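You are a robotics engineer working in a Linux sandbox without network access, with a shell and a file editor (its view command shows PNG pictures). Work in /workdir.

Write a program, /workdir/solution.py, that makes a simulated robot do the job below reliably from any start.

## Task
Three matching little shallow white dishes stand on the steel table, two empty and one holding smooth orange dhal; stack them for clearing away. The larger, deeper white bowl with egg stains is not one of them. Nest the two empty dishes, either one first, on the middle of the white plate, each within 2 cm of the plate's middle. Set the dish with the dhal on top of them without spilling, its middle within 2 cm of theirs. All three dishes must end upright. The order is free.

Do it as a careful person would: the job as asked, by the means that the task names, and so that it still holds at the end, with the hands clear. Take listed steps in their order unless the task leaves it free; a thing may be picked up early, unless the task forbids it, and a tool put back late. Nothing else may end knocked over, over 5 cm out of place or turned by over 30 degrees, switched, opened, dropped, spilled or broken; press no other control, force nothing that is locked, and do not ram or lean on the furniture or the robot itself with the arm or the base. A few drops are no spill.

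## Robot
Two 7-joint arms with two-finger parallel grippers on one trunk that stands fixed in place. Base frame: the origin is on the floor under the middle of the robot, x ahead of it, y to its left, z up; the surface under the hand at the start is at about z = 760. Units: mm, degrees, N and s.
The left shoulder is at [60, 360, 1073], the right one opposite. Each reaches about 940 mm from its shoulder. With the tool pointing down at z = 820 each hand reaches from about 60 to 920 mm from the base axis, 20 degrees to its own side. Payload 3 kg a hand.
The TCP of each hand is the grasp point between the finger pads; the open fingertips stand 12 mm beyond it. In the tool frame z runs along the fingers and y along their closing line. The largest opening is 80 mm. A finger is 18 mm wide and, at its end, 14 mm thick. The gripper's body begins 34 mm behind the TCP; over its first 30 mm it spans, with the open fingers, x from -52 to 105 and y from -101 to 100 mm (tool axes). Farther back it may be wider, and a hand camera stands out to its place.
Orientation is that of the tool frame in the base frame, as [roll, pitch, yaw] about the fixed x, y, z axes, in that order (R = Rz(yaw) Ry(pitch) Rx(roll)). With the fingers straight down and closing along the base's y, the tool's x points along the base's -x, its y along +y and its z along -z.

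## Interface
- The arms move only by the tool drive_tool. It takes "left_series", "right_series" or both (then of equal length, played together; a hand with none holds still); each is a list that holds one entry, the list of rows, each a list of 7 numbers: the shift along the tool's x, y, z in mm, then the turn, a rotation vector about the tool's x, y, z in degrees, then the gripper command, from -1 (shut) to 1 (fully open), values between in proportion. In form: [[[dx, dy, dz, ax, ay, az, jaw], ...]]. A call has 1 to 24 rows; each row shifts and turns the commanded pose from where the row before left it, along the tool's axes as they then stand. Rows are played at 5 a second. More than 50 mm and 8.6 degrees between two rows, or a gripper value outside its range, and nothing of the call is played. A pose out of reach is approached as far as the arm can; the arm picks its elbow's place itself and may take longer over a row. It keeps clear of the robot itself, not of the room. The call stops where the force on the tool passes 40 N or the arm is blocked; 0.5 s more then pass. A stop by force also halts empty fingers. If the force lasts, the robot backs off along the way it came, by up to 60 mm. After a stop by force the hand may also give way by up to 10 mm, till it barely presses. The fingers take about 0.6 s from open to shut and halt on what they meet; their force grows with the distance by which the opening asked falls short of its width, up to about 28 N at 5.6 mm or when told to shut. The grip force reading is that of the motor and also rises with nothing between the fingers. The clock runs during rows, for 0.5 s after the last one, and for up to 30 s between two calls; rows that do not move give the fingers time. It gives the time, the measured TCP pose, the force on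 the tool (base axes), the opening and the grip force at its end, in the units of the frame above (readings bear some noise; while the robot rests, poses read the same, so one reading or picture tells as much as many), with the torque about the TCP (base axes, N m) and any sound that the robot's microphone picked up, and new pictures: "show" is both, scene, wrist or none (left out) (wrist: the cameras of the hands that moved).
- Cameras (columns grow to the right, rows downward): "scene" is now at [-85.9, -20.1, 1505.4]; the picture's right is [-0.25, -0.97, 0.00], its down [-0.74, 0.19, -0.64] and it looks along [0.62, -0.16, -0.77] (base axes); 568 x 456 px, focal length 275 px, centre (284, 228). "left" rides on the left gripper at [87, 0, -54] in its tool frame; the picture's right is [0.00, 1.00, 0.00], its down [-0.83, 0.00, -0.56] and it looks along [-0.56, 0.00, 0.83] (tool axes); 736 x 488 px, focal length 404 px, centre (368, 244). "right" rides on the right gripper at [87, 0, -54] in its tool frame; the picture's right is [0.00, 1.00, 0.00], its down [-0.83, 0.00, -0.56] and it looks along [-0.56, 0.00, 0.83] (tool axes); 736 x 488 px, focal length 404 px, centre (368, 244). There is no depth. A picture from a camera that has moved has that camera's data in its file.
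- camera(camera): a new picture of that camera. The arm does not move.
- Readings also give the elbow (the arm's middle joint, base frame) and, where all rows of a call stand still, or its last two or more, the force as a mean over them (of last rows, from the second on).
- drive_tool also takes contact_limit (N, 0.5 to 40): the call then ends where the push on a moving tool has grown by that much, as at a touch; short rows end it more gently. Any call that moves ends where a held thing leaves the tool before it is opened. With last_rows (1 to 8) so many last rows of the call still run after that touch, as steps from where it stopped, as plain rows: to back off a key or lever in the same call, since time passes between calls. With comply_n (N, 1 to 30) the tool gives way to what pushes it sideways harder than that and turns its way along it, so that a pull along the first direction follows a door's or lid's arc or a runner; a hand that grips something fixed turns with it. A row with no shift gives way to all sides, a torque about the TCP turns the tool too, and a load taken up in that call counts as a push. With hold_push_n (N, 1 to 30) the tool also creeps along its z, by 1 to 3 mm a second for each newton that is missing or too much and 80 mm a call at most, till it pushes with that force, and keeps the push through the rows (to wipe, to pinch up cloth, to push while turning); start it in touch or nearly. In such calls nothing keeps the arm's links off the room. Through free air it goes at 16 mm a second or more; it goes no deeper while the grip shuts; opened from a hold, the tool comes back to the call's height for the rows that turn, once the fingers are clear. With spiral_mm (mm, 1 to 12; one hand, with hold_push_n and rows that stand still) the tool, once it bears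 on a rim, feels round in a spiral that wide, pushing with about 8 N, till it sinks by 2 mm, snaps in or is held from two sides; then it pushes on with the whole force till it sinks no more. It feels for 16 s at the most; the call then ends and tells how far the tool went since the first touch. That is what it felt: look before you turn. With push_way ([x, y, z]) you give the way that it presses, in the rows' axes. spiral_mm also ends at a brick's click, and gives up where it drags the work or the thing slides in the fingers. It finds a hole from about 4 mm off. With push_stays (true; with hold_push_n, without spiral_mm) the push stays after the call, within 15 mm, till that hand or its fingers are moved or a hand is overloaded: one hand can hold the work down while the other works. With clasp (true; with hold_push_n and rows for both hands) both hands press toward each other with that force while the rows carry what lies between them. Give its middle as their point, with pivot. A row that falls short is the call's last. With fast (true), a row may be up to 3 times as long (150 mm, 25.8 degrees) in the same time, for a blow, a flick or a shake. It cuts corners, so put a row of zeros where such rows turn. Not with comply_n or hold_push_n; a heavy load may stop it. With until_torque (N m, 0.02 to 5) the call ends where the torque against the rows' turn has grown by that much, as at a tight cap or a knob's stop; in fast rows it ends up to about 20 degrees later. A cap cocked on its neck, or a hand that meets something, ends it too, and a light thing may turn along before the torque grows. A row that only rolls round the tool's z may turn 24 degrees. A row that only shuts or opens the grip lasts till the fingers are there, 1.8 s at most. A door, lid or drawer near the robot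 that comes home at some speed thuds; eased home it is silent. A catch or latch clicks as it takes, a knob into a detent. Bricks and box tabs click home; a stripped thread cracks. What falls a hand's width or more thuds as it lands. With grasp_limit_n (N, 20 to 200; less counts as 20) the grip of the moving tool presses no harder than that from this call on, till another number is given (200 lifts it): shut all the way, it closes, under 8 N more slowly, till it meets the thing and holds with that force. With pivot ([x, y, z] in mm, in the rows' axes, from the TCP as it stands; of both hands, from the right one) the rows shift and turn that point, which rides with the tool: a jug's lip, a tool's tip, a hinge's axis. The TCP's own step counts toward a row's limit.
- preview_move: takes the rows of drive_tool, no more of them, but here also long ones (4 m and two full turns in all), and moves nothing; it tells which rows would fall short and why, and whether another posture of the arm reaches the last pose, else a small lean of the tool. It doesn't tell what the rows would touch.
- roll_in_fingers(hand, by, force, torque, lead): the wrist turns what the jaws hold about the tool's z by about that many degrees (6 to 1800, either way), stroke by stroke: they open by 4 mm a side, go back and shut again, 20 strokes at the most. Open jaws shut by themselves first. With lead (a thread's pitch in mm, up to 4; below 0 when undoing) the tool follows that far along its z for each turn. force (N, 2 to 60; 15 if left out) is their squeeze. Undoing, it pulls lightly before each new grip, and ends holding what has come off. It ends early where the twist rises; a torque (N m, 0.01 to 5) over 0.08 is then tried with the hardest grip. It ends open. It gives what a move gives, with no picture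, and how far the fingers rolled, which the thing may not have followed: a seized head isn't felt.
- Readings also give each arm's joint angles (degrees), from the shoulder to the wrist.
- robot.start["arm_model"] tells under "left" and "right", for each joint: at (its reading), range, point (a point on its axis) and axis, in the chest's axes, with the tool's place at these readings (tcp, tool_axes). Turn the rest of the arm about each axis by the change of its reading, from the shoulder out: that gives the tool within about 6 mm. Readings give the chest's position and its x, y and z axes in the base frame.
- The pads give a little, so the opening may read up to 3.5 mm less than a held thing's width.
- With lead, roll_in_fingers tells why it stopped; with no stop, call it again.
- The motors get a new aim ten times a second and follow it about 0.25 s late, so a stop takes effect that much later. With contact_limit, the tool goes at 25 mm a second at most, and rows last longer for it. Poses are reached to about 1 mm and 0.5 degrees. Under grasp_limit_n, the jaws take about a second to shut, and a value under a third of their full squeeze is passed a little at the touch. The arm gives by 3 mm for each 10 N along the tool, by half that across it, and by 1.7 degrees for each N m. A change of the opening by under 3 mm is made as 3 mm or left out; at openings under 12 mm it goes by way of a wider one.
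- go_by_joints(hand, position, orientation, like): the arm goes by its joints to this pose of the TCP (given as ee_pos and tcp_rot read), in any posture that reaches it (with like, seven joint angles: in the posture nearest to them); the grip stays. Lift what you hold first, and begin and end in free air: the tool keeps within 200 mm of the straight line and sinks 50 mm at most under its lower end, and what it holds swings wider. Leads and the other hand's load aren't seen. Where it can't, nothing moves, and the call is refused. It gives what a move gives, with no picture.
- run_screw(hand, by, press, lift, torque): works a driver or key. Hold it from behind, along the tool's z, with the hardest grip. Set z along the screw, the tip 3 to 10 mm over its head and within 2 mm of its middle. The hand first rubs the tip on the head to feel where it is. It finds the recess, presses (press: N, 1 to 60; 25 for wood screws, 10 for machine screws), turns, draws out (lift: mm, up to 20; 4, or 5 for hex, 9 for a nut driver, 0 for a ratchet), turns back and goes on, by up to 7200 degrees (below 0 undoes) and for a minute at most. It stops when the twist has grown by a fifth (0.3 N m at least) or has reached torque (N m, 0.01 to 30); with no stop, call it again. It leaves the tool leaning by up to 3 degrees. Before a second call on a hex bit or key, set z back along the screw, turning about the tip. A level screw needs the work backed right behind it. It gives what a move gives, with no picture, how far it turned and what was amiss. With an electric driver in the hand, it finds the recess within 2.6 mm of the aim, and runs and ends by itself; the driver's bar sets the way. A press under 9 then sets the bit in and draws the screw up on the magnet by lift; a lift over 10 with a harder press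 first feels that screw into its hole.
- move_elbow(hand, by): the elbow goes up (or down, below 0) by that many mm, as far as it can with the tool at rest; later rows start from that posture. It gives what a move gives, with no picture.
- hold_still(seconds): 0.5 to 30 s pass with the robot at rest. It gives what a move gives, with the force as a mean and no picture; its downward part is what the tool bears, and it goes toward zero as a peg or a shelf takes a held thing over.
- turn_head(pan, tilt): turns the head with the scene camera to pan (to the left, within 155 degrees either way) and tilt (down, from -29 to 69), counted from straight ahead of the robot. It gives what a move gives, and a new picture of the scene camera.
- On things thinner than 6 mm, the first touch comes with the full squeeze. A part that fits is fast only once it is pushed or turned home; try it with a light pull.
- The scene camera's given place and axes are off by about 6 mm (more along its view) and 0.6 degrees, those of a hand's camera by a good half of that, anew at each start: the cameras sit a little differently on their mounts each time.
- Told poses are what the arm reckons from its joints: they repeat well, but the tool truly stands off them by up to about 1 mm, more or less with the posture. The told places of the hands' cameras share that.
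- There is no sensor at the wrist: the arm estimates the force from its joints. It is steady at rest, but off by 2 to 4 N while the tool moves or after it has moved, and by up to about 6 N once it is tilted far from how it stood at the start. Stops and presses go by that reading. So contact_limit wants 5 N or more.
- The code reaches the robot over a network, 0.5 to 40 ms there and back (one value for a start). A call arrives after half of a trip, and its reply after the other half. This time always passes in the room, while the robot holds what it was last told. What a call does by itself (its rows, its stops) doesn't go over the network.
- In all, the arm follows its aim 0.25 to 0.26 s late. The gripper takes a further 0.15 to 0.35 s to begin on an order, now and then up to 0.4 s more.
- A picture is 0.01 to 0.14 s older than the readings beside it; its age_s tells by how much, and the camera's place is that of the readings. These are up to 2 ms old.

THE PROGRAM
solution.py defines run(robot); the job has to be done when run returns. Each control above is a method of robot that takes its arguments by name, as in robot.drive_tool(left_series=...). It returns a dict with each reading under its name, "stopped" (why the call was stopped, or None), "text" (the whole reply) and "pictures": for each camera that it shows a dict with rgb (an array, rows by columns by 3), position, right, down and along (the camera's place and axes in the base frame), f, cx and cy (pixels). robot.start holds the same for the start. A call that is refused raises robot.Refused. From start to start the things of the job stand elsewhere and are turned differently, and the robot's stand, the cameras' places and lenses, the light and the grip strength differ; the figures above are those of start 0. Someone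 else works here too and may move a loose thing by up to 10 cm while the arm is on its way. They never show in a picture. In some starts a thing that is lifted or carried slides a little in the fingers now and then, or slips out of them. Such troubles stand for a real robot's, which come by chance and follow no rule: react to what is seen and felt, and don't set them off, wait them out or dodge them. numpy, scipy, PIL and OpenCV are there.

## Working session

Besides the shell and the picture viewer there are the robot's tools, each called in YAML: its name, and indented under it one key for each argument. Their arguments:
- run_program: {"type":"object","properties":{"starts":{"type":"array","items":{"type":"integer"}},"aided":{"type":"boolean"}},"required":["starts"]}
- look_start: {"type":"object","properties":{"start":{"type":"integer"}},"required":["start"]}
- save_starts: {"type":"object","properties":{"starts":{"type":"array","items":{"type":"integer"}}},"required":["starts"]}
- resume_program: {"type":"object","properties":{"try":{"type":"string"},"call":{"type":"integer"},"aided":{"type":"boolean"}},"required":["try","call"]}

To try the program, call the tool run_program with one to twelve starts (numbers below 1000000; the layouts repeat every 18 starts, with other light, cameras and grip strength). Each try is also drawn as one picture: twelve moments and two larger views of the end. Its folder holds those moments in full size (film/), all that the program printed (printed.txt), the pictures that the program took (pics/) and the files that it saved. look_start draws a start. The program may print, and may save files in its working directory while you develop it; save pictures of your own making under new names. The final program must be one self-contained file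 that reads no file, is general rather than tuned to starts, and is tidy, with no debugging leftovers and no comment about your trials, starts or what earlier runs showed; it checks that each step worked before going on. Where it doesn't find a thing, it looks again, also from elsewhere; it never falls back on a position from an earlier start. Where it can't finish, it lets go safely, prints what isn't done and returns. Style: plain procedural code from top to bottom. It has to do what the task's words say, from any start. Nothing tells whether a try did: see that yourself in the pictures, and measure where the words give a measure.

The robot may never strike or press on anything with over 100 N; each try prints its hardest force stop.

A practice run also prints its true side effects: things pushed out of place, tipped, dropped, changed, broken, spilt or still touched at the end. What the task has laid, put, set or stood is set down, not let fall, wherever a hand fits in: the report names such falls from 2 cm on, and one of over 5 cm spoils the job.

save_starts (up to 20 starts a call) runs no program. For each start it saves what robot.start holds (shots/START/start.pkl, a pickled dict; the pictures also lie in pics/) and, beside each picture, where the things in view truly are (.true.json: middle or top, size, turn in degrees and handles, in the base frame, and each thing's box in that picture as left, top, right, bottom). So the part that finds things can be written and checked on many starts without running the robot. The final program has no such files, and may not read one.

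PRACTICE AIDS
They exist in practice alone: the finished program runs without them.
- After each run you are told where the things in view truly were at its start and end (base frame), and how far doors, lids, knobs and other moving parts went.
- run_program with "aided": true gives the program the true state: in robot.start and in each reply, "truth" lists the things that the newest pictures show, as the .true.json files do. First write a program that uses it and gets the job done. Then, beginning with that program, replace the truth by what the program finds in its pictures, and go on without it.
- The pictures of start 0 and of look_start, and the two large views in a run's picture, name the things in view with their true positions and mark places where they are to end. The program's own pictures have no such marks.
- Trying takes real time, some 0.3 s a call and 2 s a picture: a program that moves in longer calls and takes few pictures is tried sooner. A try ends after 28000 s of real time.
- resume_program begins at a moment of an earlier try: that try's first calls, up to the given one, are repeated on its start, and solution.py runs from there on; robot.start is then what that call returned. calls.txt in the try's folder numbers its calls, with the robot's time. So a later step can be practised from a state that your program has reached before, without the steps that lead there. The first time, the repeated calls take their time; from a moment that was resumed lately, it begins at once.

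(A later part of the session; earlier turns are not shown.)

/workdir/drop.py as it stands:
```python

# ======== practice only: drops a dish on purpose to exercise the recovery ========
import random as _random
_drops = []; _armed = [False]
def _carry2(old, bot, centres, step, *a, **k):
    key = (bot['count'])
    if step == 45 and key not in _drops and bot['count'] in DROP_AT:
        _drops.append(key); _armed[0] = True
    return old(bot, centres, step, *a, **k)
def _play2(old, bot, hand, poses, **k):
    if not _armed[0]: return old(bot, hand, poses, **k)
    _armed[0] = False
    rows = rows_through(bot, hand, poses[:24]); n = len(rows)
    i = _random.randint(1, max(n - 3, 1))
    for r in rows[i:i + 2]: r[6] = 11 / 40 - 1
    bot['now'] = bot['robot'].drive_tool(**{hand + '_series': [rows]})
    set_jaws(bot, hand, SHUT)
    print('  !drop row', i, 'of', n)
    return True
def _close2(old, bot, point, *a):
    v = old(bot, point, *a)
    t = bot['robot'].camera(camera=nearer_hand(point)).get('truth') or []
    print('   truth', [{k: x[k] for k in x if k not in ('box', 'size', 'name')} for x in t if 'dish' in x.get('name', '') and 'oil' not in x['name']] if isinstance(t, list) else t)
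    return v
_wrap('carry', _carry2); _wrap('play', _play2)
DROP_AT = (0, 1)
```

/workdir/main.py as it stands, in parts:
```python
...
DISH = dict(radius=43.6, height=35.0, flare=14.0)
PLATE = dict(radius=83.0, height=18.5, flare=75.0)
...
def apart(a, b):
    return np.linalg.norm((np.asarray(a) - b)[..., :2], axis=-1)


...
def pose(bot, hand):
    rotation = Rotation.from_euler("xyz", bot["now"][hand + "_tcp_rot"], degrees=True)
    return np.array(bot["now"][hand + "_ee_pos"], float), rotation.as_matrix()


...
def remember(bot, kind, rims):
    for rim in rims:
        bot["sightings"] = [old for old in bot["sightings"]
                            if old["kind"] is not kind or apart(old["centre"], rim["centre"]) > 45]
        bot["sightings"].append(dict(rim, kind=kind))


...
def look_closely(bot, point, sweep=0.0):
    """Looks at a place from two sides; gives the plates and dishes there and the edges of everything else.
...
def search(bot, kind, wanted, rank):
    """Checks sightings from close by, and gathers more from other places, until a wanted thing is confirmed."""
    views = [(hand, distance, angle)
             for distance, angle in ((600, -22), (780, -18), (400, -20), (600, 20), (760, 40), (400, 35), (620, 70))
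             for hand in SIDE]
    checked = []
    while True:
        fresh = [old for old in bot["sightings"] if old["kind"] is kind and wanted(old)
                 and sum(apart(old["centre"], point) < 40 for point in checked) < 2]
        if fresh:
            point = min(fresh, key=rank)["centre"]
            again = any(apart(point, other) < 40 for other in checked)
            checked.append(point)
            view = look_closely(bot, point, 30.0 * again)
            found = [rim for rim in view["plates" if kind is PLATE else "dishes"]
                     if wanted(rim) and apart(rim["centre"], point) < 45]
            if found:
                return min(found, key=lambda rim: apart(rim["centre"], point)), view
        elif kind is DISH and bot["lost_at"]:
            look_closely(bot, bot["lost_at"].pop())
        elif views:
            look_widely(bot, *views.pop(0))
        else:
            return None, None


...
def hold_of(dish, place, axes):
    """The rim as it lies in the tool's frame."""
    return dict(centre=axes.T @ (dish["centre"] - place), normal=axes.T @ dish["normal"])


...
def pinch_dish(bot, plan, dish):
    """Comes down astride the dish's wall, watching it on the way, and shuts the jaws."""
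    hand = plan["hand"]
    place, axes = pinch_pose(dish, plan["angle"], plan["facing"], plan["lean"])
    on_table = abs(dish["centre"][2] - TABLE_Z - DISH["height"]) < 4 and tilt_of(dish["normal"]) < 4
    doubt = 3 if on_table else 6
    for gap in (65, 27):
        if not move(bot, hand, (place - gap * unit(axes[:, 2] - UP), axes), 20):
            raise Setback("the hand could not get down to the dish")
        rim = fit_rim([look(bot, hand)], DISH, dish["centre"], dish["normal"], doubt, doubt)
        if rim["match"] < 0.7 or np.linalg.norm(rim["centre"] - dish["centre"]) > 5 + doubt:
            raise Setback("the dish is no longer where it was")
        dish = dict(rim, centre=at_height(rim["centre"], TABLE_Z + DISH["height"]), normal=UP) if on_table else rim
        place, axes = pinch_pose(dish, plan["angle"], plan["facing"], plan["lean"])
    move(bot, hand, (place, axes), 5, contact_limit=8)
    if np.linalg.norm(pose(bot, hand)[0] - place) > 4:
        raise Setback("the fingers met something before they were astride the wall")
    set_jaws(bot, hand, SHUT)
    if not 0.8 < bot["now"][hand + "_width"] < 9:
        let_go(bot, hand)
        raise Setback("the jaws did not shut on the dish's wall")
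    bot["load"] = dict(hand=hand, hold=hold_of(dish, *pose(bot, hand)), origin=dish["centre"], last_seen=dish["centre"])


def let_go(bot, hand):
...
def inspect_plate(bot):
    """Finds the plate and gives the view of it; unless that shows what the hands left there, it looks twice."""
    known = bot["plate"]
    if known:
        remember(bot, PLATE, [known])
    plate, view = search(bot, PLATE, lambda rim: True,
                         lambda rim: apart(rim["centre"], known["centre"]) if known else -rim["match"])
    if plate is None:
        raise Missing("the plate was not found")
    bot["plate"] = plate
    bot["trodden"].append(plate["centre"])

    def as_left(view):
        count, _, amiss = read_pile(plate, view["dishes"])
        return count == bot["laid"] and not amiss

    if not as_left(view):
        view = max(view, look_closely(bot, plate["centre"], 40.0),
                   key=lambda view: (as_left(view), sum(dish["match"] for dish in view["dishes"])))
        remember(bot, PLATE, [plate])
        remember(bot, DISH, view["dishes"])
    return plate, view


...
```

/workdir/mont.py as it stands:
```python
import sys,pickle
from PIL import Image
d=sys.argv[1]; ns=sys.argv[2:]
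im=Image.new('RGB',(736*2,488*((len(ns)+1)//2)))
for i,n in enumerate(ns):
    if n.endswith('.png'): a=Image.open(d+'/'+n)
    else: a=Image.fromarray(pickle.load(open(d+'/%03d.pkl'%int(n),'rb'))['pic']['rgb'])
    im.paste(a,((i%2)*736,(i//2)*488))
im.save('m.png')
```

```bash
cd /workdir && grep "close\|Look" runs/022_start36/log.txt | cut -c1-190 | tail -12; N=$(grep -A3 "slipped" runs/022_start36/log.txt | grep close | tail -3 | grep -o "#[0-9]*" | tr -d '#'); set -- $N; python3 mont.py runs/022_start36 $(($1-1)) $1 $(($2-1)) $2 $(($3-1)) $3
```

```text
t59.9 #13 close [720.  -1.] P ['[719.6  -0.7 780.4]/1 m0.98 s1.00'] D ['[701.5   0.7 801.5]/1 m1.00 s1.00'] cpu4.5
t68.4 #15 close [720.  -1.] P ['[719.6  -0.9 781.3]/1 m0.99 s1.00'] D ['[702.    0.6 801.1]/0 m1.00 s1.00'] cpu5.5
t110.1 #21 close [720.  -1.] P ['[720.   -0.7 780.5]/1 m0.97 s1.00'] D ['[721.   -0.9 801.1]/1 m1.00 s1.00'] cpu4.4
t122.9 #23 close [847. 167.] P ['[718.5  -0.6 782.7]/1 m1.00 s0.56'] D ['[842.1 164.8 796. ]/1 m0.99 s1.00'] cpu6.1
Looking again: the dish slipped out of the fingers
t162.6 #31 close [720.  -1.] P ['[719.8  -1.2 780.5]/1 m0.82 s1.00'] D ['[721.3  -2.9 800.7]/0 m0.93 s1.00'] cpu5.5
t172.1 #33 close [720.  -1.] P ['[719.2  -0.7 782.3]/1 m0.82 s1.00'] D ['[720.6  -2.6 801.3]/2 m0.87 s1.00'] cpu4.4
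t185.2 #35 close [803. 113.] P ['[718.8  -1.7 779.6]/1 m0.97 s0.64'] D ['[758.3  62.5 821. ]/37 m0.96 s1.00'] cpu6.3
t200.1 #37 close [721.  -0.] P ['[719.9  -1.3 780.4]/1 m0.80 s1.00'] D ['[721.4  -3.  800.3]/0 m0.94 s1.00'] cpu4.2
t221.7 #41 close [1010. -183.] P [] D [] cpu5.9
t270.5 #49 close [ 583. -914.] P [] D [] cpu3.5
t290.8 #53 close [ 589. -930.] P [] D [] cpu3.9
```

View /workdir/m.png

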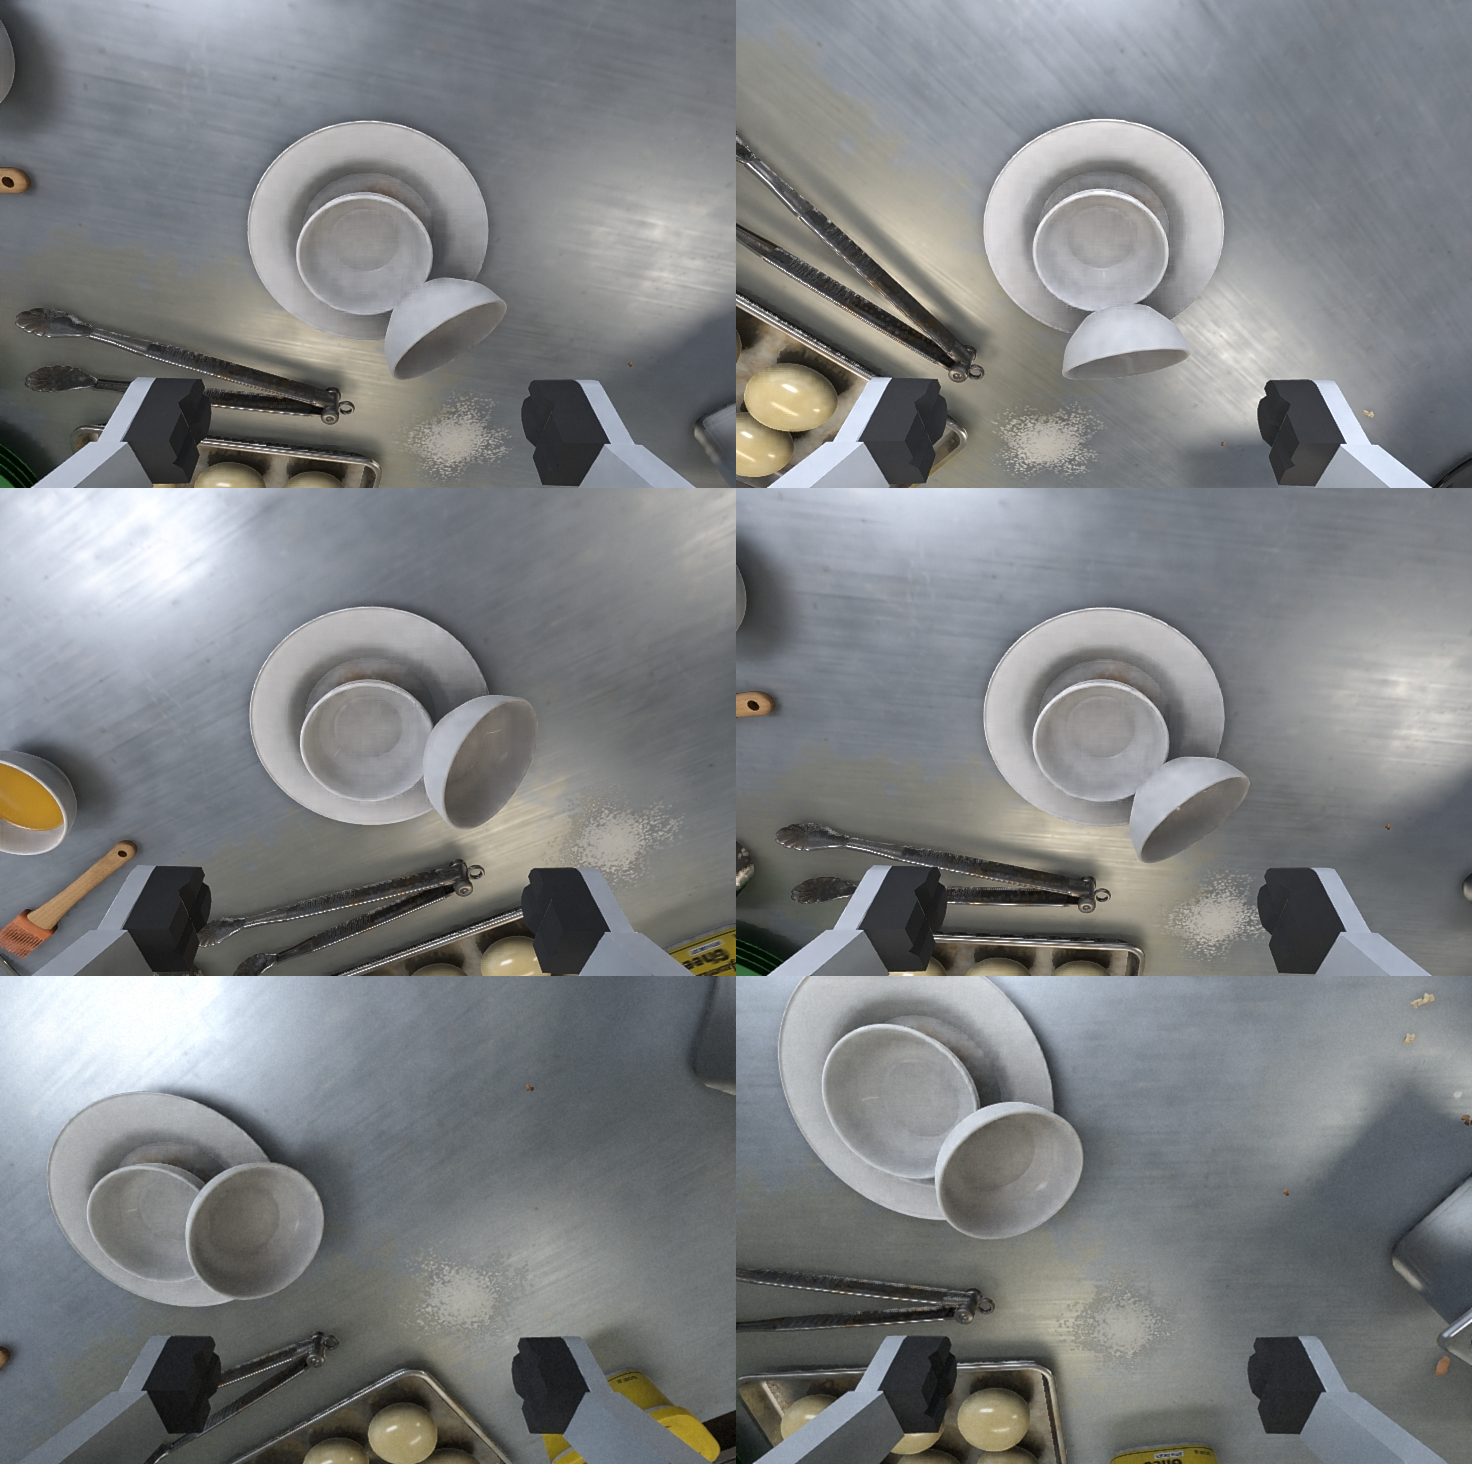

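```bash
cd /workdir && python3 - <<'EOF'
s = open('main.py').read()
def rep(a, b):
    global s
    assert s.count(a) == 1, (s.count(a), a)
    s = s.replace(a, b)
rep('''        elif kind is DISH and bot["lost_at"]:
            look_closely(bot, bot["lost_at"].pop())
''', '')
rep('''    """Finds the plate and gives the view of it; unless that shows what the hands left there, it looks twice."""
''', '''    """Finds the plate and gives the view of it.

    Unless that shows what the hands left there, it looks a second time, and after a slip also where that was.
    """
''')
rep('''        remember(bot, PLATE, [plate])
        remember(bot, DISH, view["dishes"])
    return plate, view
''', '''    for point in bot["lost_at"]:
        if apart(point, plate["centre"]) > 60:
            view["dishes"] += [dish for dish in look_closely(bot, point)["dishes"]
                               if all(apart(dish["centre"], other["centre"]) > 25 for other in view["dishes"])]
    remember(bot, PLATE, [plate])
    remember(bot, DISH, view["dishes"])
    return plate, view
''')
rep('''    bot["load"] = dict(hand=hand, hold=hold_of(dish, *pose(bot, hand)), origin=dish["centre"], last_seen=dish["centre"])
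''', '''    bot["load"] = dict(hand=hand, hold=hold_of(dish, *pose(bot, hand)), origin=dish["centre"], last_seen=dish["centre"])
    bot["lost_at"] = []
''')
open('main.py', 'w').write(s)
EOF
sed -i 's/^DROP_AT = .*/DROP_AT = (1,)/; s/i = _random.randint(1, max(n - 3, 1))/i = _random.choice([3, 4, 4])/' drop.py; cat main.py dev.py drop.py > solution.py; awk 'length>120{print FNR": "length}' main.py
```

```text
(no output)
```

run_program:
  starts: [36,54,72,39,40,41,42,44]
  aided: true

```text
start 36: the program ran to its end; ended at 374 s after 229 calls; force stops 0; side effects: none; picture: runs/023_start36/film.png
truly, at the start (base frame, mm): dhal dish middle [843.0, 167.0, 778.0], turned -19.0 degrees; used plate middle [720.0, 0.0, 770.0], turned -91.0 degrees; dhal dish middle [542.0, 96.0, 778.0], turned 122.0 degrees; dhal dish middle [644.0, -267.0, 778.0], turned 105.0 degrees; egg middle [504.0, 512.0, 856.0], turned 1.0 degrees; dough crumb middle [670.0, 315.0, 761.0], turned -90.0 degrees; oil brush middle [750.0, -345.0, 766.0], turned -78.0 degrees; egg middle [562.0, 544.0, 820.0], turned 135.0 degrees; egg middle [534.0, 571.0, 840.0], turned -20.0 degrees; egg middle [627.0, 519.0, 786.0], turned -135.0 degrees; steel basin middle [604.0, 561.0, 822.0], turned -90.0 degrees; egg middle [678.0, 510.0, 785.0], turned 119.0 degrees; egg middle [603.0, 564.0, 786.0], turned 80.0 degrees; egg middle [565.0, 609.0, 820.0], turned -18.0 degrees; egg middle [658.0, 551.0, 785.0], turned 64.0 degrees
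truly, at the end (base frame, mm): dhal dish middle [719.0, -1.0, 804.0], turned -4.0 degrees; used plate middle [720.0, -1.0, 770.0], turned -91.0 degrees; dhal dish middle [720.0, -2.0, 784.0], turned 158.0 degrees; dhal dish middle [719.0, 0.0, 824.0], turned 109.0 degrees; egg middle [504.0, 512.0, 856.0], turned 1.0 degrees; egg middle [534.0, 571.0, 840.0], turned -20.0 degrees; egg middle [562.0, 544.0, 820.0], turned 135.0 degrees; egg middle [565.0, 609.0, 820.0], turned -18.0 degrees; egg middle [599.0, 481.0, 785.0], turned 173.0 degrees; steel basin middle [604.0, 561.0, 822.0], turned -90.0 degrees; steel turner middle [550.0, -600.0, 770.0], turned -90.0 degrees; egg middle [603.0, 564.0, 786.0], turned 80.0 degrees; egg middle [627.0, 519.0, 786.0], turned -135.0 degrees; egg middle [641.0, 469.0, 785.0], turned 87.0 degrees; egg middle [611.0, 629.0, 822.0], turned 93.0 degrees; egg middle [595.0, 607.0, 785.0], turned 103.0 degrees
Looking again: the dish slid in the fingers
  !drop row 3 of 7
Looking again: the dish slipped out of the fingers
Done: the three dishes are stacked on the plate, the dhal on top.

start 54: the program ran to its end; ended at 314 s after 195 calls; force stops 0; side effects: none; picture: runs/023_start54/film.png
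truly, at the start (base frame, mm): dhal dish middle [843.0, 167.0, 778.0], turned -19.0 degrees; used plate middle [720.0, 0.0, 770.0], turned -91.0 degrees; dhal dish middle [542.0, 96.0, 778.0], turned 122.0 degrees; dhal dish middle [644.0, -267.0, 778.0], turned 105.0 degrees; egg middle [504.0, 512.0, 856.0], turned 1.0 degrees; egg middle [524.0, 493.0, 820.0], turned -7.0 degrees; dough crumb middle [670.0, 315.0, 761.0], turned -90.0 degrees; dough crumb middle [691.0, 314.0, 761.0], turned -90.0 degrees; egg middle [641.0, 469.0, 785.0], turned 87.0 degrees; egg middle [599.0, 481.0, 785.0], turned 173.0 degrees; egg middle [552.0, 481.0, 785.0], turned -166.0 degrees; egg middle [562.0, 544.0, 820.0], turned 135.0 degrees; egg middle [534.0, 571.0, 840.0], turned -20.0 degrees; fried crumb middle [745.0, 371.0, 761.0], turned -90.0 degrees; egg middle [627.0, 519.0, 786.0], turned -135.0 degrees; egg middle [579.0, 523.0, 785.0], turned 149.0 degrees
truly, at the end (base frame, mm): dhal dish middle [720.0, 1.0, 804.0], turned -4.0 degrees; used plate middle [720.0, 0.0, 770.0], turned -91.0 degrees; dhal dish middle [720.0, -1.0, 784.0], turned 151.0 degrees; dhal dish middle [721.0, 1.0, 824.0], turned 104.0 degrees; egg middle [504.0, 512.0, 856.0], turned 1.0 degrees; egg middle [524.0, 493.0, 820.0], turned -7.0 degrees; egg middle [534.0, 571.0, 840.0], turned -20.0 degrees; egg middle [562.0, 544.0, 820.0], turned 135.0 degrees; egg middle [522.0, 633.0, 826.0], turned 90.0 degrees; egg middle [565.0, 609.0, 820.0], turned -18.0 degrees; egg middle [599.0, 481.0, 785.0], turned 173.0 degrees; steel basin middle [604.0, 561.0, 822.0], turned -90.0 degrees; steel turner middle [550.0, -600.0, 770.0], turned -90.0 degrees; egg middle [559.0, 659.0, 827.0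], turned 163.0 degrees; egg middle [603.0, 564.0, 786.0], turned 80.0 degrees; egg middle [627.0, 519.0, 786.0], turned -135.0 degrees
  !drop row 3 of 7
Looking again: the dish slipped out of the fingers
Done: the three dishes are stacked on the plate, the dhal on top.

start 72: the program ran to its end; ended at 153 s after 105 calls; force stops 0; side effects: none; picture: runs/023_start72/film.png
truly, at the start (base frame, mm): dhal dish middle [843.0, 167.0, 778.0], turned -19.0 degrees; used plate middle [720.0, 0.0, 770.0], turned -91.0 degrees; dhal dish middle [542.0, 96.0, 778.0], turned 122.0 degrees; dhal dish middle [644.0, -267.0, 778.0], turned 105.0 degrees; dough crumb middle [670.0, 315.0, 761.0], turned -90.0 degrees; dough crumb middle [691.0, 314.0, 761.0], turned -90.0 degrees; fried crumb middle [745.0, 371.0, 761.0], turned -90.0 degrees; egg middle [504.0, 512.0, 856.0], turned 1.0 degrees; egg middle [678.0, 510.0, 785.0], turned 119.0 degrees; egg middle [627.0, 519.0, 786.0], turned -135.0 degrees; square steel pan middle [840.0, 426.0, 810.0], turned -124.0 degrees; egg middle [562.0, 544.0, 820.0], turned 135.0 degrees; blue paper slip middle [786.0, 435.0, 760.0], its own corners [[779.0, 465.0, 760.0], [768.0, 409.0, 760.0], [793.0, 405.0, 760.0], [804.0, 461.0, 760.0]], 100% lying open; steel basin middle [604.0, 561.0, 822.0], turned -90.0 degrees; egg middle [534.0, 571.0, 840.0], turned -20.0 degrees; oil brush middle [750.0, -345.0, 766.0], turned -78.0 degrees
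truly, at the end (base frame, mm): dhal dish middle [722.0, -1.0, 784.0], turned -24.0 degrees; used plate middle [720.0, 0.0, 770.0], turned -91.0 degrees; dhal dish middle [719.0, 1.0, 804.0], turned 132.0 degrees; dhal dish middle [720.0, 2.0, 824.0], turned 106.0 degrees; egg middle [504.0, 512.0, 856.0], turned 1.0 degrees; egg middle [534.0, 571.0, 840.0], turned -20.0 degrees; egg middle [562.0, 544.0, 820.0], turned 135.0 degrees; egg middle [522.0, 633.0, 826.0], turned 90.0 degrees; egg middle [565.0, 609.0, 820.0], turned -18.0 degrees; steel turner middle [550.0, -600.0, 770.0], turned -90.0 degrees; steel basin middle [604.0, 561.0, 822.0], turned -90.0 degrees; egg middle [559.0, 659.0, 827.0], turned 163.0 degrees; egg middle [627.0, 519.0, 786.0], turned -135.0 degrees; egg middle [611.0, 629.0, 822.0], turned 93.0 degrees; egg middle [610.0, 670.0, 838.0], turned -32.0 degrees; egg middle [658.0, 551.0, 785.0], turned 64.0 degrees
  !drop row 4 of 7
Done: the three dishes are stacked on the plate, the dhal on top.

start 39: the program ran to its end; ended at 321 s after 192 calls; force stops 0; side effects: none; picture: runs/023_start39/film.png
truly, at the start (base frame, mm): dhal dish middle [750.0, 100.0, 778.0], turned -90.0 degrees; used plate middle [726.0, -54.0, 770.0], turned -82.0 degrees; dhal dish middle [515.0, -15.0, 778.0], turned 45.0 degrees; dhal dish middle [533.0, -284.0, 778.0], turned 48.0 degrees; egg middle [504.0, 462.0, 856.0], turned 1.0 degrees; dough crumb middle [670.0, 265.0, 761.0], turned -90.0 degrees; egg middle [562.0, 494.0, 820.0], turned 135.0 degrees; egg middle [534.0, 521.0, 840.0], turned -20.0 degrees; oil brush middle [750.0, -395.0, 766.0], turned -78.0 degrees; egg middle [627.0, 469.0, 786.0],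 turned -135.0 degrees; steel basin middle [604.0, 511.0, 822.0], turned -90.0 degrees; egg middle [678.0, 460.0, 785.0], turned 119.0 degrees; egg middle [603.0, 514.0, 786.0], turned 80.0 degrees; egg middle [565.0, 559.0, 820.0], turned -18.0 degrees; egg middle [658.0, 501.0, 785.0], turned 64.0 degrees; egg middle [522.0, 583.0, 826.0], turned 90.0 degrees
truly, at the end (base frame, mm): dhal dish middle [729.0, -56.0, 784.0], turned -88.0 degrees; used plate middle [726.0, -54.0, 770.0], turned -82.0 degrees; dhal dish middle [727.0, -58.0, 804.0], turned 55.0 degrees; dhal dish middle [731.0, -59.0, 824.0], turned 81.0 degrees; egg middle [504.0, 462.0, 856.0], turned 1.0 degrees; egg middle [534.0, 521.0, 840.0], turned -20.0 degrees; egg middle [562.0, 494.0, 820.0], turned 135.0 degrees; egg middle [522.0, 583.0, 826.0], turned 90.0 degrees; egg middle [565.0, 559.0, 820.0], turned -18.0 degrees; egg middle [559.0, 609.0, 827.0], turned 163.0 degrees; steel basin middle [604.0, 511.0, 822.0], turned -90.0 degrees; egg middle [611.0, 579.0, 822.0], turned 93.0 degrees; steel turner middle [550.0, -650.0, 770.0], turned -90.0 degrees; egg middle [610.0, 620.0, 838.0], turned -32.0 degrees; egg middle [627.0, 469.0, 786.0], turned -135.0 degrees; egg middle [643.0, 549.0, 786.0], turned -30.0 degrees
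  !play left [570.   13.7 814.8] goal [577.7  12.8 814.3] stopped in row 7 (left hand): the held thing left the tool; the commanded pose is now the measured one [33.8, 31.6, 0.8, 119.4, 21.0, 18.9, -1
Looking again: the dish slipped out of the fingers
  !drop row 4 of 7
Looking again: the dish slipped out of the fingers
  !play left [ 578.2 -169.   809.3] goal [ 614.9 -124.2  809.3] stopped in row 11 (left hand): the held thing left the tool; the commanded pose is now the measured one [42.7, 48.3, 3.0, 89.8, 2.5, 29.
Looking again: the dish slipped out of the fingers
Done: the three dishes are stacked on the plate, the dhal on top.

start 40: the program ran to its end; ended at 276 s after 167 calls; force stops 0; side effects: none; picture: runs/023_start40/film.png
truly, at the start (base frame, mm): dhal dish middle [776.0, 135.0, 778.0], turned 35.0 degrees; used plate middle [754.0, -73.0, 770.0], turned 2.0 degrees; dhal dish middle [574.0, 119.0, 778.0], turned -37.0 degrees; dhal dish middle [537.0, -54.0, 778.0], turned -140.0 degrees; egg middle [504.0, 512.0, 856.0], turned 1.0 degrees; dough crumb middle [670.0, 315.0, 761.0], turned -90.0 degrees; egg middle [562.0, 544.0, 820.0], turned 135.0 degrees; egg middle [533.0, 571.0, 840.0], turned -20.0 degrees; egg middle [627.0, 519.0, 786.0], turned -135.0 degrees; steel basin middle [603.0, 561.0, 822.0], turned -90.0 degrees; oil brush middle [750.0, -345.0, 766.0], turned -78.0 degrees; egg middle [678.0, 510.0, 785.0], turned 119.0 degrees; egg middle [603.0, 564.0, 786.0], turned 80.0 degrees; egg middle [565.0, 609.0, 820.0], turned -18.0 degrees; egg middle [522.0, 633.0, 826.0], turned 90.0 degrees; egg middle [658.0, 551.0, 785.0], turned 64.0 degrees
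truly, at the end (base frame, mm): dhal dish middle [753.0, -73.0, 784.0], turned 19.0 degrees; used plate middle [754.0, -73.0, 770.0], turned 2.0 degrees; dhal dish middle [753.0, -74.0, 804.0], turned 0.0 degrees; dhal dish middle [752.0, -74.0, 824.0], turned -110.0 degrees; egg middle [504.0, 512.0, 856.0], turned 1.0 degrees; egg middle [533.0, 571.0, 840.0], turned -20.0 degrees; egg middle [562.0, 544.0, 820.0], turned 135.0 degrees; egg middle [522.0, 633.0, 826.0], turned 90.0 degrees; egg middle [565.0, 609.0, 820.0], turned -18.0 degrees; steel turner middle [550.0, -600.0, 770.0], turned -90.0 degrees; steel basin middle [603.0, 561.0, 822.0], turned -90.0 degrees; egg middle [558.0, 659.0, 827.0], turned 163.0 degrees; egg middle [627.0, 519.0, 786.0], turned -135.0 degrees; egg middle [610.0, 629.0, 822.0], turned 93.0 degrees; egg middle [610.0, 670.0, 838.0], turned -32.0 degrees; egg middle [658.0, 551.0, 785.0], turned 64.0 degrees
Looking again: the dish slid in the fingers
  !drop row 3 of 7
Looking again: the dish slipped out of the fingers
Done: the three dishes are stacked on the plate, the dhal on top.

start 41: the program ran to its end; ended at 187 s after 114 calls; force stops 0; side effects: none; picture: runs/023_start41/film.png
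truly, at the start (base frame, mm): dhal dish middle [785.0, 150.0, 778.0], turned 99.0 degrees; used plate middle [715.0, -138.0, 770.0], turned 88.0 degrees; dhal dish middle [537.0, 63.0, 778.0], turned 23.0 degrees; dhal dish middle [515.0, -222.0, 778.0], turned 19.0 degrees; oil brush middle [750.0, -345.0, 766.0], turned -78.0 degrees; dough crumb middle [670.0, 315.0, 761.0], turned -90.0 degrees; dough crumb middle [691.0, 314.0, 761.0], turned -90.0 degrees; egg middle [504.0, 512.0, 856.0], turned 1.0 degrees; fried crumb middle [745.0, 371.0, 761.0], turned -90.0 degrees; egg middle [641.0, 469.0, 785.0], turned 87.0 degrees; steel oil dish middle [890.0, -340.0, 784.0], turned -90.0 degrees; egg middle [599.0, 481.0, 785.0], turned 173.0 degrees; egg middle [552.0, 481.0, 785.0], turned -166.0 degrees; steel tongs middle [895.0, -126.0, 775.0], turned -93.0 degrees; egg middle [562.0, 544.0, 820.0], turned 135.0 degrees; square steel pan middle [840.0, 426.0, 810.0], turned -124.0 degrees
truly, at the end (base frame, mm): dhal dish middle [712.0, -138.0, 784.0], turned 84.0 degrees; used plate middle [715.0, -138.0, 770.0], turned 88.0 degrees; dhal dish middle [712.0, -139.0, 804.0], turned 54.0 degrees; dhal dish middle [713.0, -136.0, 824.0], turned 50.0 degrees; egg middle [504.0, 512.0, 856.0], turned 1.0 degrees; egg middle [534.0, 571.0, 840.0], turned -20.0 degrees; egg middle [562.0, 544.0, 820.0], turned 135.0 degrees; egg middle [522.0, 633.0, 826.0], turned 90.0 degrees; steel turner middle [550.0, -600.0, 770.0], turned -90.0 degrees; egg middle [565.0, 609.0, 820.0], turned -18.0 degrees; steel basin middle [604.0, 561.0, 822.0], turned -90.0 degrees; egg middle [559.0, 659.0, 827.0], turned 163.0 degrees; egg middle [627.0, 519.0, 786.0],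 turned -135.0 degrees; egg middle [611.0, 629.0, 822.0], turned 93.0 degrees; egg middle [610.0, 670.0, 838.0], turned -32.0 degrees
  !drop row 4 of 7
Done: the three dishes are stacked on the plate, the dhal on top.

start 42: the program ran to its end; ended at 240 s after 161 calls; force stops 0; side effects: none; picture: runs/023_start42/film.png
truly, at the start (base frame, mm): dhal dish middle [759.0, 72.0, 778.0], turned -140.0 degrees; used plate middle [740.0, -144.0, 770.0], turned 114.0 degrees; dhal dish middle [519.0, -7.0, 778.0], turned 29.0 degrees; dhal dish middle [495.0, -385.0, 778.0], turned -8.0 degrees; dough crumb middle [670.0, 265.0, 761.0], turned -90.0 degrees; dough crumb middle [691.0, 264.0, 761.0], turned -90.0 degrees; egg middle [504.0, 462.0, 856.0], turned 1.0 degrees; oil brush middle [750.0, -395.0, 766.0], turned -78.0 degrees; steel turner middle [550.0, -650.0, 770.0], turned -90.0 degrees; egg middle [562.0, 494.0, 820.0], turned 135.0 degrees; egg middle [534.0, 521.0, 840.0], turned -20.0 degrees; egg middle [627.0, 469.0, 786.0], turned -135.0 degrees; steel basin middle [604.0, 511.0, 822.0], turned -90.0 degrees; egg middle [678.0, 460.0, 785.0], turned 119.0 degrees; egg middle [603.0, 514.0, 786.0], turned 80.0 degrees; egg middle [658.0, 501.0, 785.0], turned 64.0 degrees
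truly, at the end (base frame, mm): dhal dish middle [744.0, -146.0, 784.0], turned -126.0 degrees; used plate middle [740.0, -144.0, 770.0], turned 114.0 degrees; dhal dish middle [744.0, -146.0, 804.0], turned 34.0 degrees; dhal dish middle [745.0, -146.0, 824.0], turned 37.0 degrees; egg middle [504.0, 462.0, 856.0], turned 1.0 degrees; egg middle [534.0, 521.0, 840.0], turned -20.0 degrees; egg middle [562.0, 494.0, 820.0], turned 135.0 degrees; egg middle [522.0, 583.0, 826.0], turned 90.0 degrees; egg middle [565.0, 559.0, 820.0], turned -18.0 degrees; egg middle [559.0, 609.0, 827.0], turned 163.0 degrees; egg middle [579.0, 473.0, 785.0], turned 149.0 degrees; steel basin middle [604.0, 511.0, 822.0], turned -90.0 degrees; egg middle [599.0, 431.0, 785.0], turned 173.0 degrees; steel turner middle [550.0, -650.0, 770.0], turned -90.0 degrees; egg middle [611.0, 579.0, 822.0], turned 93.0 degrees; egg middle [610.0, 620.0, 838.0], turned -32.0 degrees
Looking again: the dish slid in the fingers
  !drop row 3 of 7
Looking again: the dish slipped out of the fingers
Done: the three dishes are stacked on the plate, the dhal on top.

start 44: the program ran to its end; ended at 291 s after 182 calls; force stops 0; side effects: none; picture: runs/023_start44/film.png
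truly, at the start (base frame, mm): dhal dish middle [548.0, 865.0, 778.0], turned -119.0 degrees; used plate middle [642.0, 502.0, 770.0], turned -52.0 degrees; dhal dish middle [329.0, 446.0, 778.0], turned 7.0 degrees; dhal dish middle [600.0, 260.0, 778.0], turned -130.0 degrees; egg middle [30.0, 754.0, 856.0], turned 46.0 degrees; egg middle [157.0, 820.0, 785.0], turned 132.0 degrees; egg middle [118.0, 799.0, 785.0], turned -142.0 degrees; egg middle [49.0, 818.0, 820.0], turned 180.0 degrees; egg middle [112.0, 846.0, 786.0], turned -90.0 degrees; egg middle [154.0, 875.0, 785.0], turned 164.0 degrees; steel basin middle [65.0, 859.0, 822.0], turned -45.0 degrees; egg middle [9.0, 816.0, 840.0], turned 25.0 degrees; dough crumb middle [286.0, 732.0, 761.0], turned -45.0 degrees; dough crumb middle [302.0, 746.0, 761.0], turned -45.0 degrees; egg middle [111.0, 890.0, 785.0], turned 109.0 degrees; fried crumb middle [300.0, 824.0, 761.0], turned -45.0 degrees
truly, at the end (base frame, mm): dhal dish middle [647.0, 480.0, 804.0], turned -43.0 degrees; used plate middle [648.0, 480.0, 770.0], turned -53.0 degrees; dhal dish middle [647.0, 480.0, 784.0], turned 52.0 degrees; dhal dish middle [649.0, 479.0, 824.0], turned -129.0 degrees
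Looking again: the dish slid in the fingers
  !drop row 4 of 7
Looking again: the dish slipped out of the fingers
Done: the three dishes are stacked on the plate, the dhal on top.
```

```bash
cd /workdir && ls -la main.py solution.py && cut -c1-200 runs/023_start44/log.txt | grep -v wide
```

```text
-rw-r--r-- 1 agent agent 47156 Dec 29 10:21 main.py
-rw-r--r-- 1 agent agent 51914 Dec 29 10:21 solution.py
t32.8 #7 close [642. 502.] P ['[641.2 501.3 780.6]/1 m0.99 s1.00'] D [] cpu5.1
t44.5 #9 close [328. 445.] P [] D ['[329.1 445.4 794. ]/2 m1.00 s1.00'] cpu5.0
plan ({'hand': 'left', 'angle': 30, 'facing': 1, 'lean': 14.0, 'yaw': 345}, 16.7, [16, 16, 35, 35, 22]) [641.2 501.3 801. ] cpu0.1
  #12 hold [328.5 447.  812.9]/1 depth 15.7 w4.3
  carry 28 4.5s
  #14 hold [503.8 477.1 810.9]/0 depth 15.7 w4.3
  carry 45 1.9s
  #16 hold [641.3 502.5 816.4]/1 depth 16.1 w4.3
  seat [640.7 503.1 779.6]/1 m1.00 s0.45 expected [641.2 501.3 801. ]
  set True [ 1.  -0.3  0.1] F [-1.4, -1.2, -1.9] stopped in row 8 (le
t81.2 #18 close [641. 501.] P ['[641.1 501.4 780.6]/1 m0.96 s1.00'] D ['[640.9 501.2 799.6]/1 m0.96 s1.00'] cpu5.6
t90.1 #20 close [547. 864.] P [] D ['[547.9 865.1 791.9]/2 m1.00 s1.00'] cpu6.6
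plan ({'hand': 'left', 'angle': 225, 'facing': -1, 'lean': 14.0, 'yaw': 315}, 0.7, [16, 16, 55, 55, 42]) [640.9 501.2 821. ] cpu0.2
  #23 hold [547.4 864.  797.5]/13 depth 8.2 w3.2
  carry 28 4.0s
  #26 hold [606.2 637.5 816.7]/13 depth 4.3 w2.4
Looking again: the dish slid in the fingers
  set True [ 0.4  0.5 -1.6] F [0.7, -0.4, -0.6] stopped in row 9 (le
t130.7 #28 close [641. 501.] P ['[641.8 502.1 778.5]/1 m0.89 s1.00'] D ['[641.8 501.  798.5]/2 m1.00 s1.00'] cpu6.7
t140.3 #30 close [607. 638.] P ['[642.9 502.3 778.1]/1 m0.98 s0.88'] D ['[608.3 637.6 792.4]/3 m0.99 s1.00'] cpu6.9
plan ({'hand': 'left', 'angle': 105, 'facing': 1, 'lean': 14.0, 'yaw': 15}, 0.0, [16, 16, 54, 54, 42]) [641.8 501.  821. ] cpu0.1
  #33 hold [607.1 638.2 813.1]/1 depth 14.7 w4.1
  carry 28 0.9s
  #35 hold [607.9 637.2 811. ]/0 depth 14.8 w4.1
  !drop row 4 of 7
Looking again: the dish slipped out of the fingers
t173.6 #38 close [642. 502.] P ['[647.  479.2 780.8]/0 m0.93 s1.00'] D ['[613.7 617.2 793.6]/0 m0.99 s0.97', '[646.5 479.8 799.6]/1 m0.97 s1.00'] cpu6.4
t182.4 #40 close [647. 479.] P ['[648.1 479.4 780.3]/1 m1.00 s1.00'] D ['[646.9 480.3 801. ]/2 m1.00 s1.00'] cpu6.2
t192.5 #42 close [608. 637.] P ['[649.1 480.  778. ]/1 m0.99 s0.77'] D ['[614.8 617.4 792.5]/2 m0.97 s1.00'] cpu6.6
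t202.1 #44 close [614. 617.] P ['[648.8 480.1 778.8]/0 m0.98 s0.90'] D ['[614.4 617.1 794.2]/1 m0.99 s1.00'] cpu6.9
plan ({'hand': 'left', 'angle': 210, 'facing': -1, 'lean': 14.0, 'yaw': 300}, 0.0, [16, 16, 55, 55, 42]) [646.5 479.8 821. ] cpu0.2
  #47 hold [612.1 618.6 812.3]/0 depth 15.4 w4.6
  carry 28 0.9s
  #49 hold [614.9 616.5 810.5]/0 depth 15.4 w4.6
  carry 45 2.2s
  #51 hold [646.9 479.9 835.6]/1 depth 13.7 w4.3
  seat [646.2 481.2 800.5]/0 m0.90 s0.44 expected [646.5 479.8 821. ]
  set True [ 0.5 -0.2  0.3] F [1.1, -0.3, 1.6] stopped in row 7 (le
t236.4 #53 close [647. 479.] P ['[647.4 479.7 780.1]/0 m0.94 s1.00'] D ['[647.6 480.  817.7]/3 m0.97 s1.00'] cpu5.6
t244.9 #55 close [600. 259.] P ['[645.6 476.4 781.8]/2 m0.75 s0.57'] D ['[600.  260.6 794.8]/0 m0.82 s1.00 dhal'] cpu5.9
plan ({'hand': 'left', 'angle': 300, 'facing': 1, 'lean': 14.0, 'yaw': 210}, 1.8, [16, 16, 74, 74, 62]) [647.6 480.  841. ] cpu0.2
  #58 hold [599.7 260.4 811.7]/1 depth 14.9 w3.5
  carry 28 1.7s
  #60 hold [616.6 343.3 810.1]/0 depth 13.7 w3.5
  carry 45 2.1s
  #62 hold [647.8 480.3 857.3]/0 depth 13.7 w3.5
  seat [647.2 480.6 821.2]/0 m0.90 s0.42 expected [647.6 480.  841. ]
  set True [-0.4 -0.2 -1.4] F [-0.3, -0.4, -1.3] stopped in row 8 (le
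t283.1 #64 close [647. 480.] P ['[647.5 479.7 780. ]/1 m0.92 s0.75'] D ['[648.9 478.7 839. ]/1 m0.97 s1.00 dhal'] cpu5.5
Done: the three dishes are stacked on the plate, the dhal on top.
```

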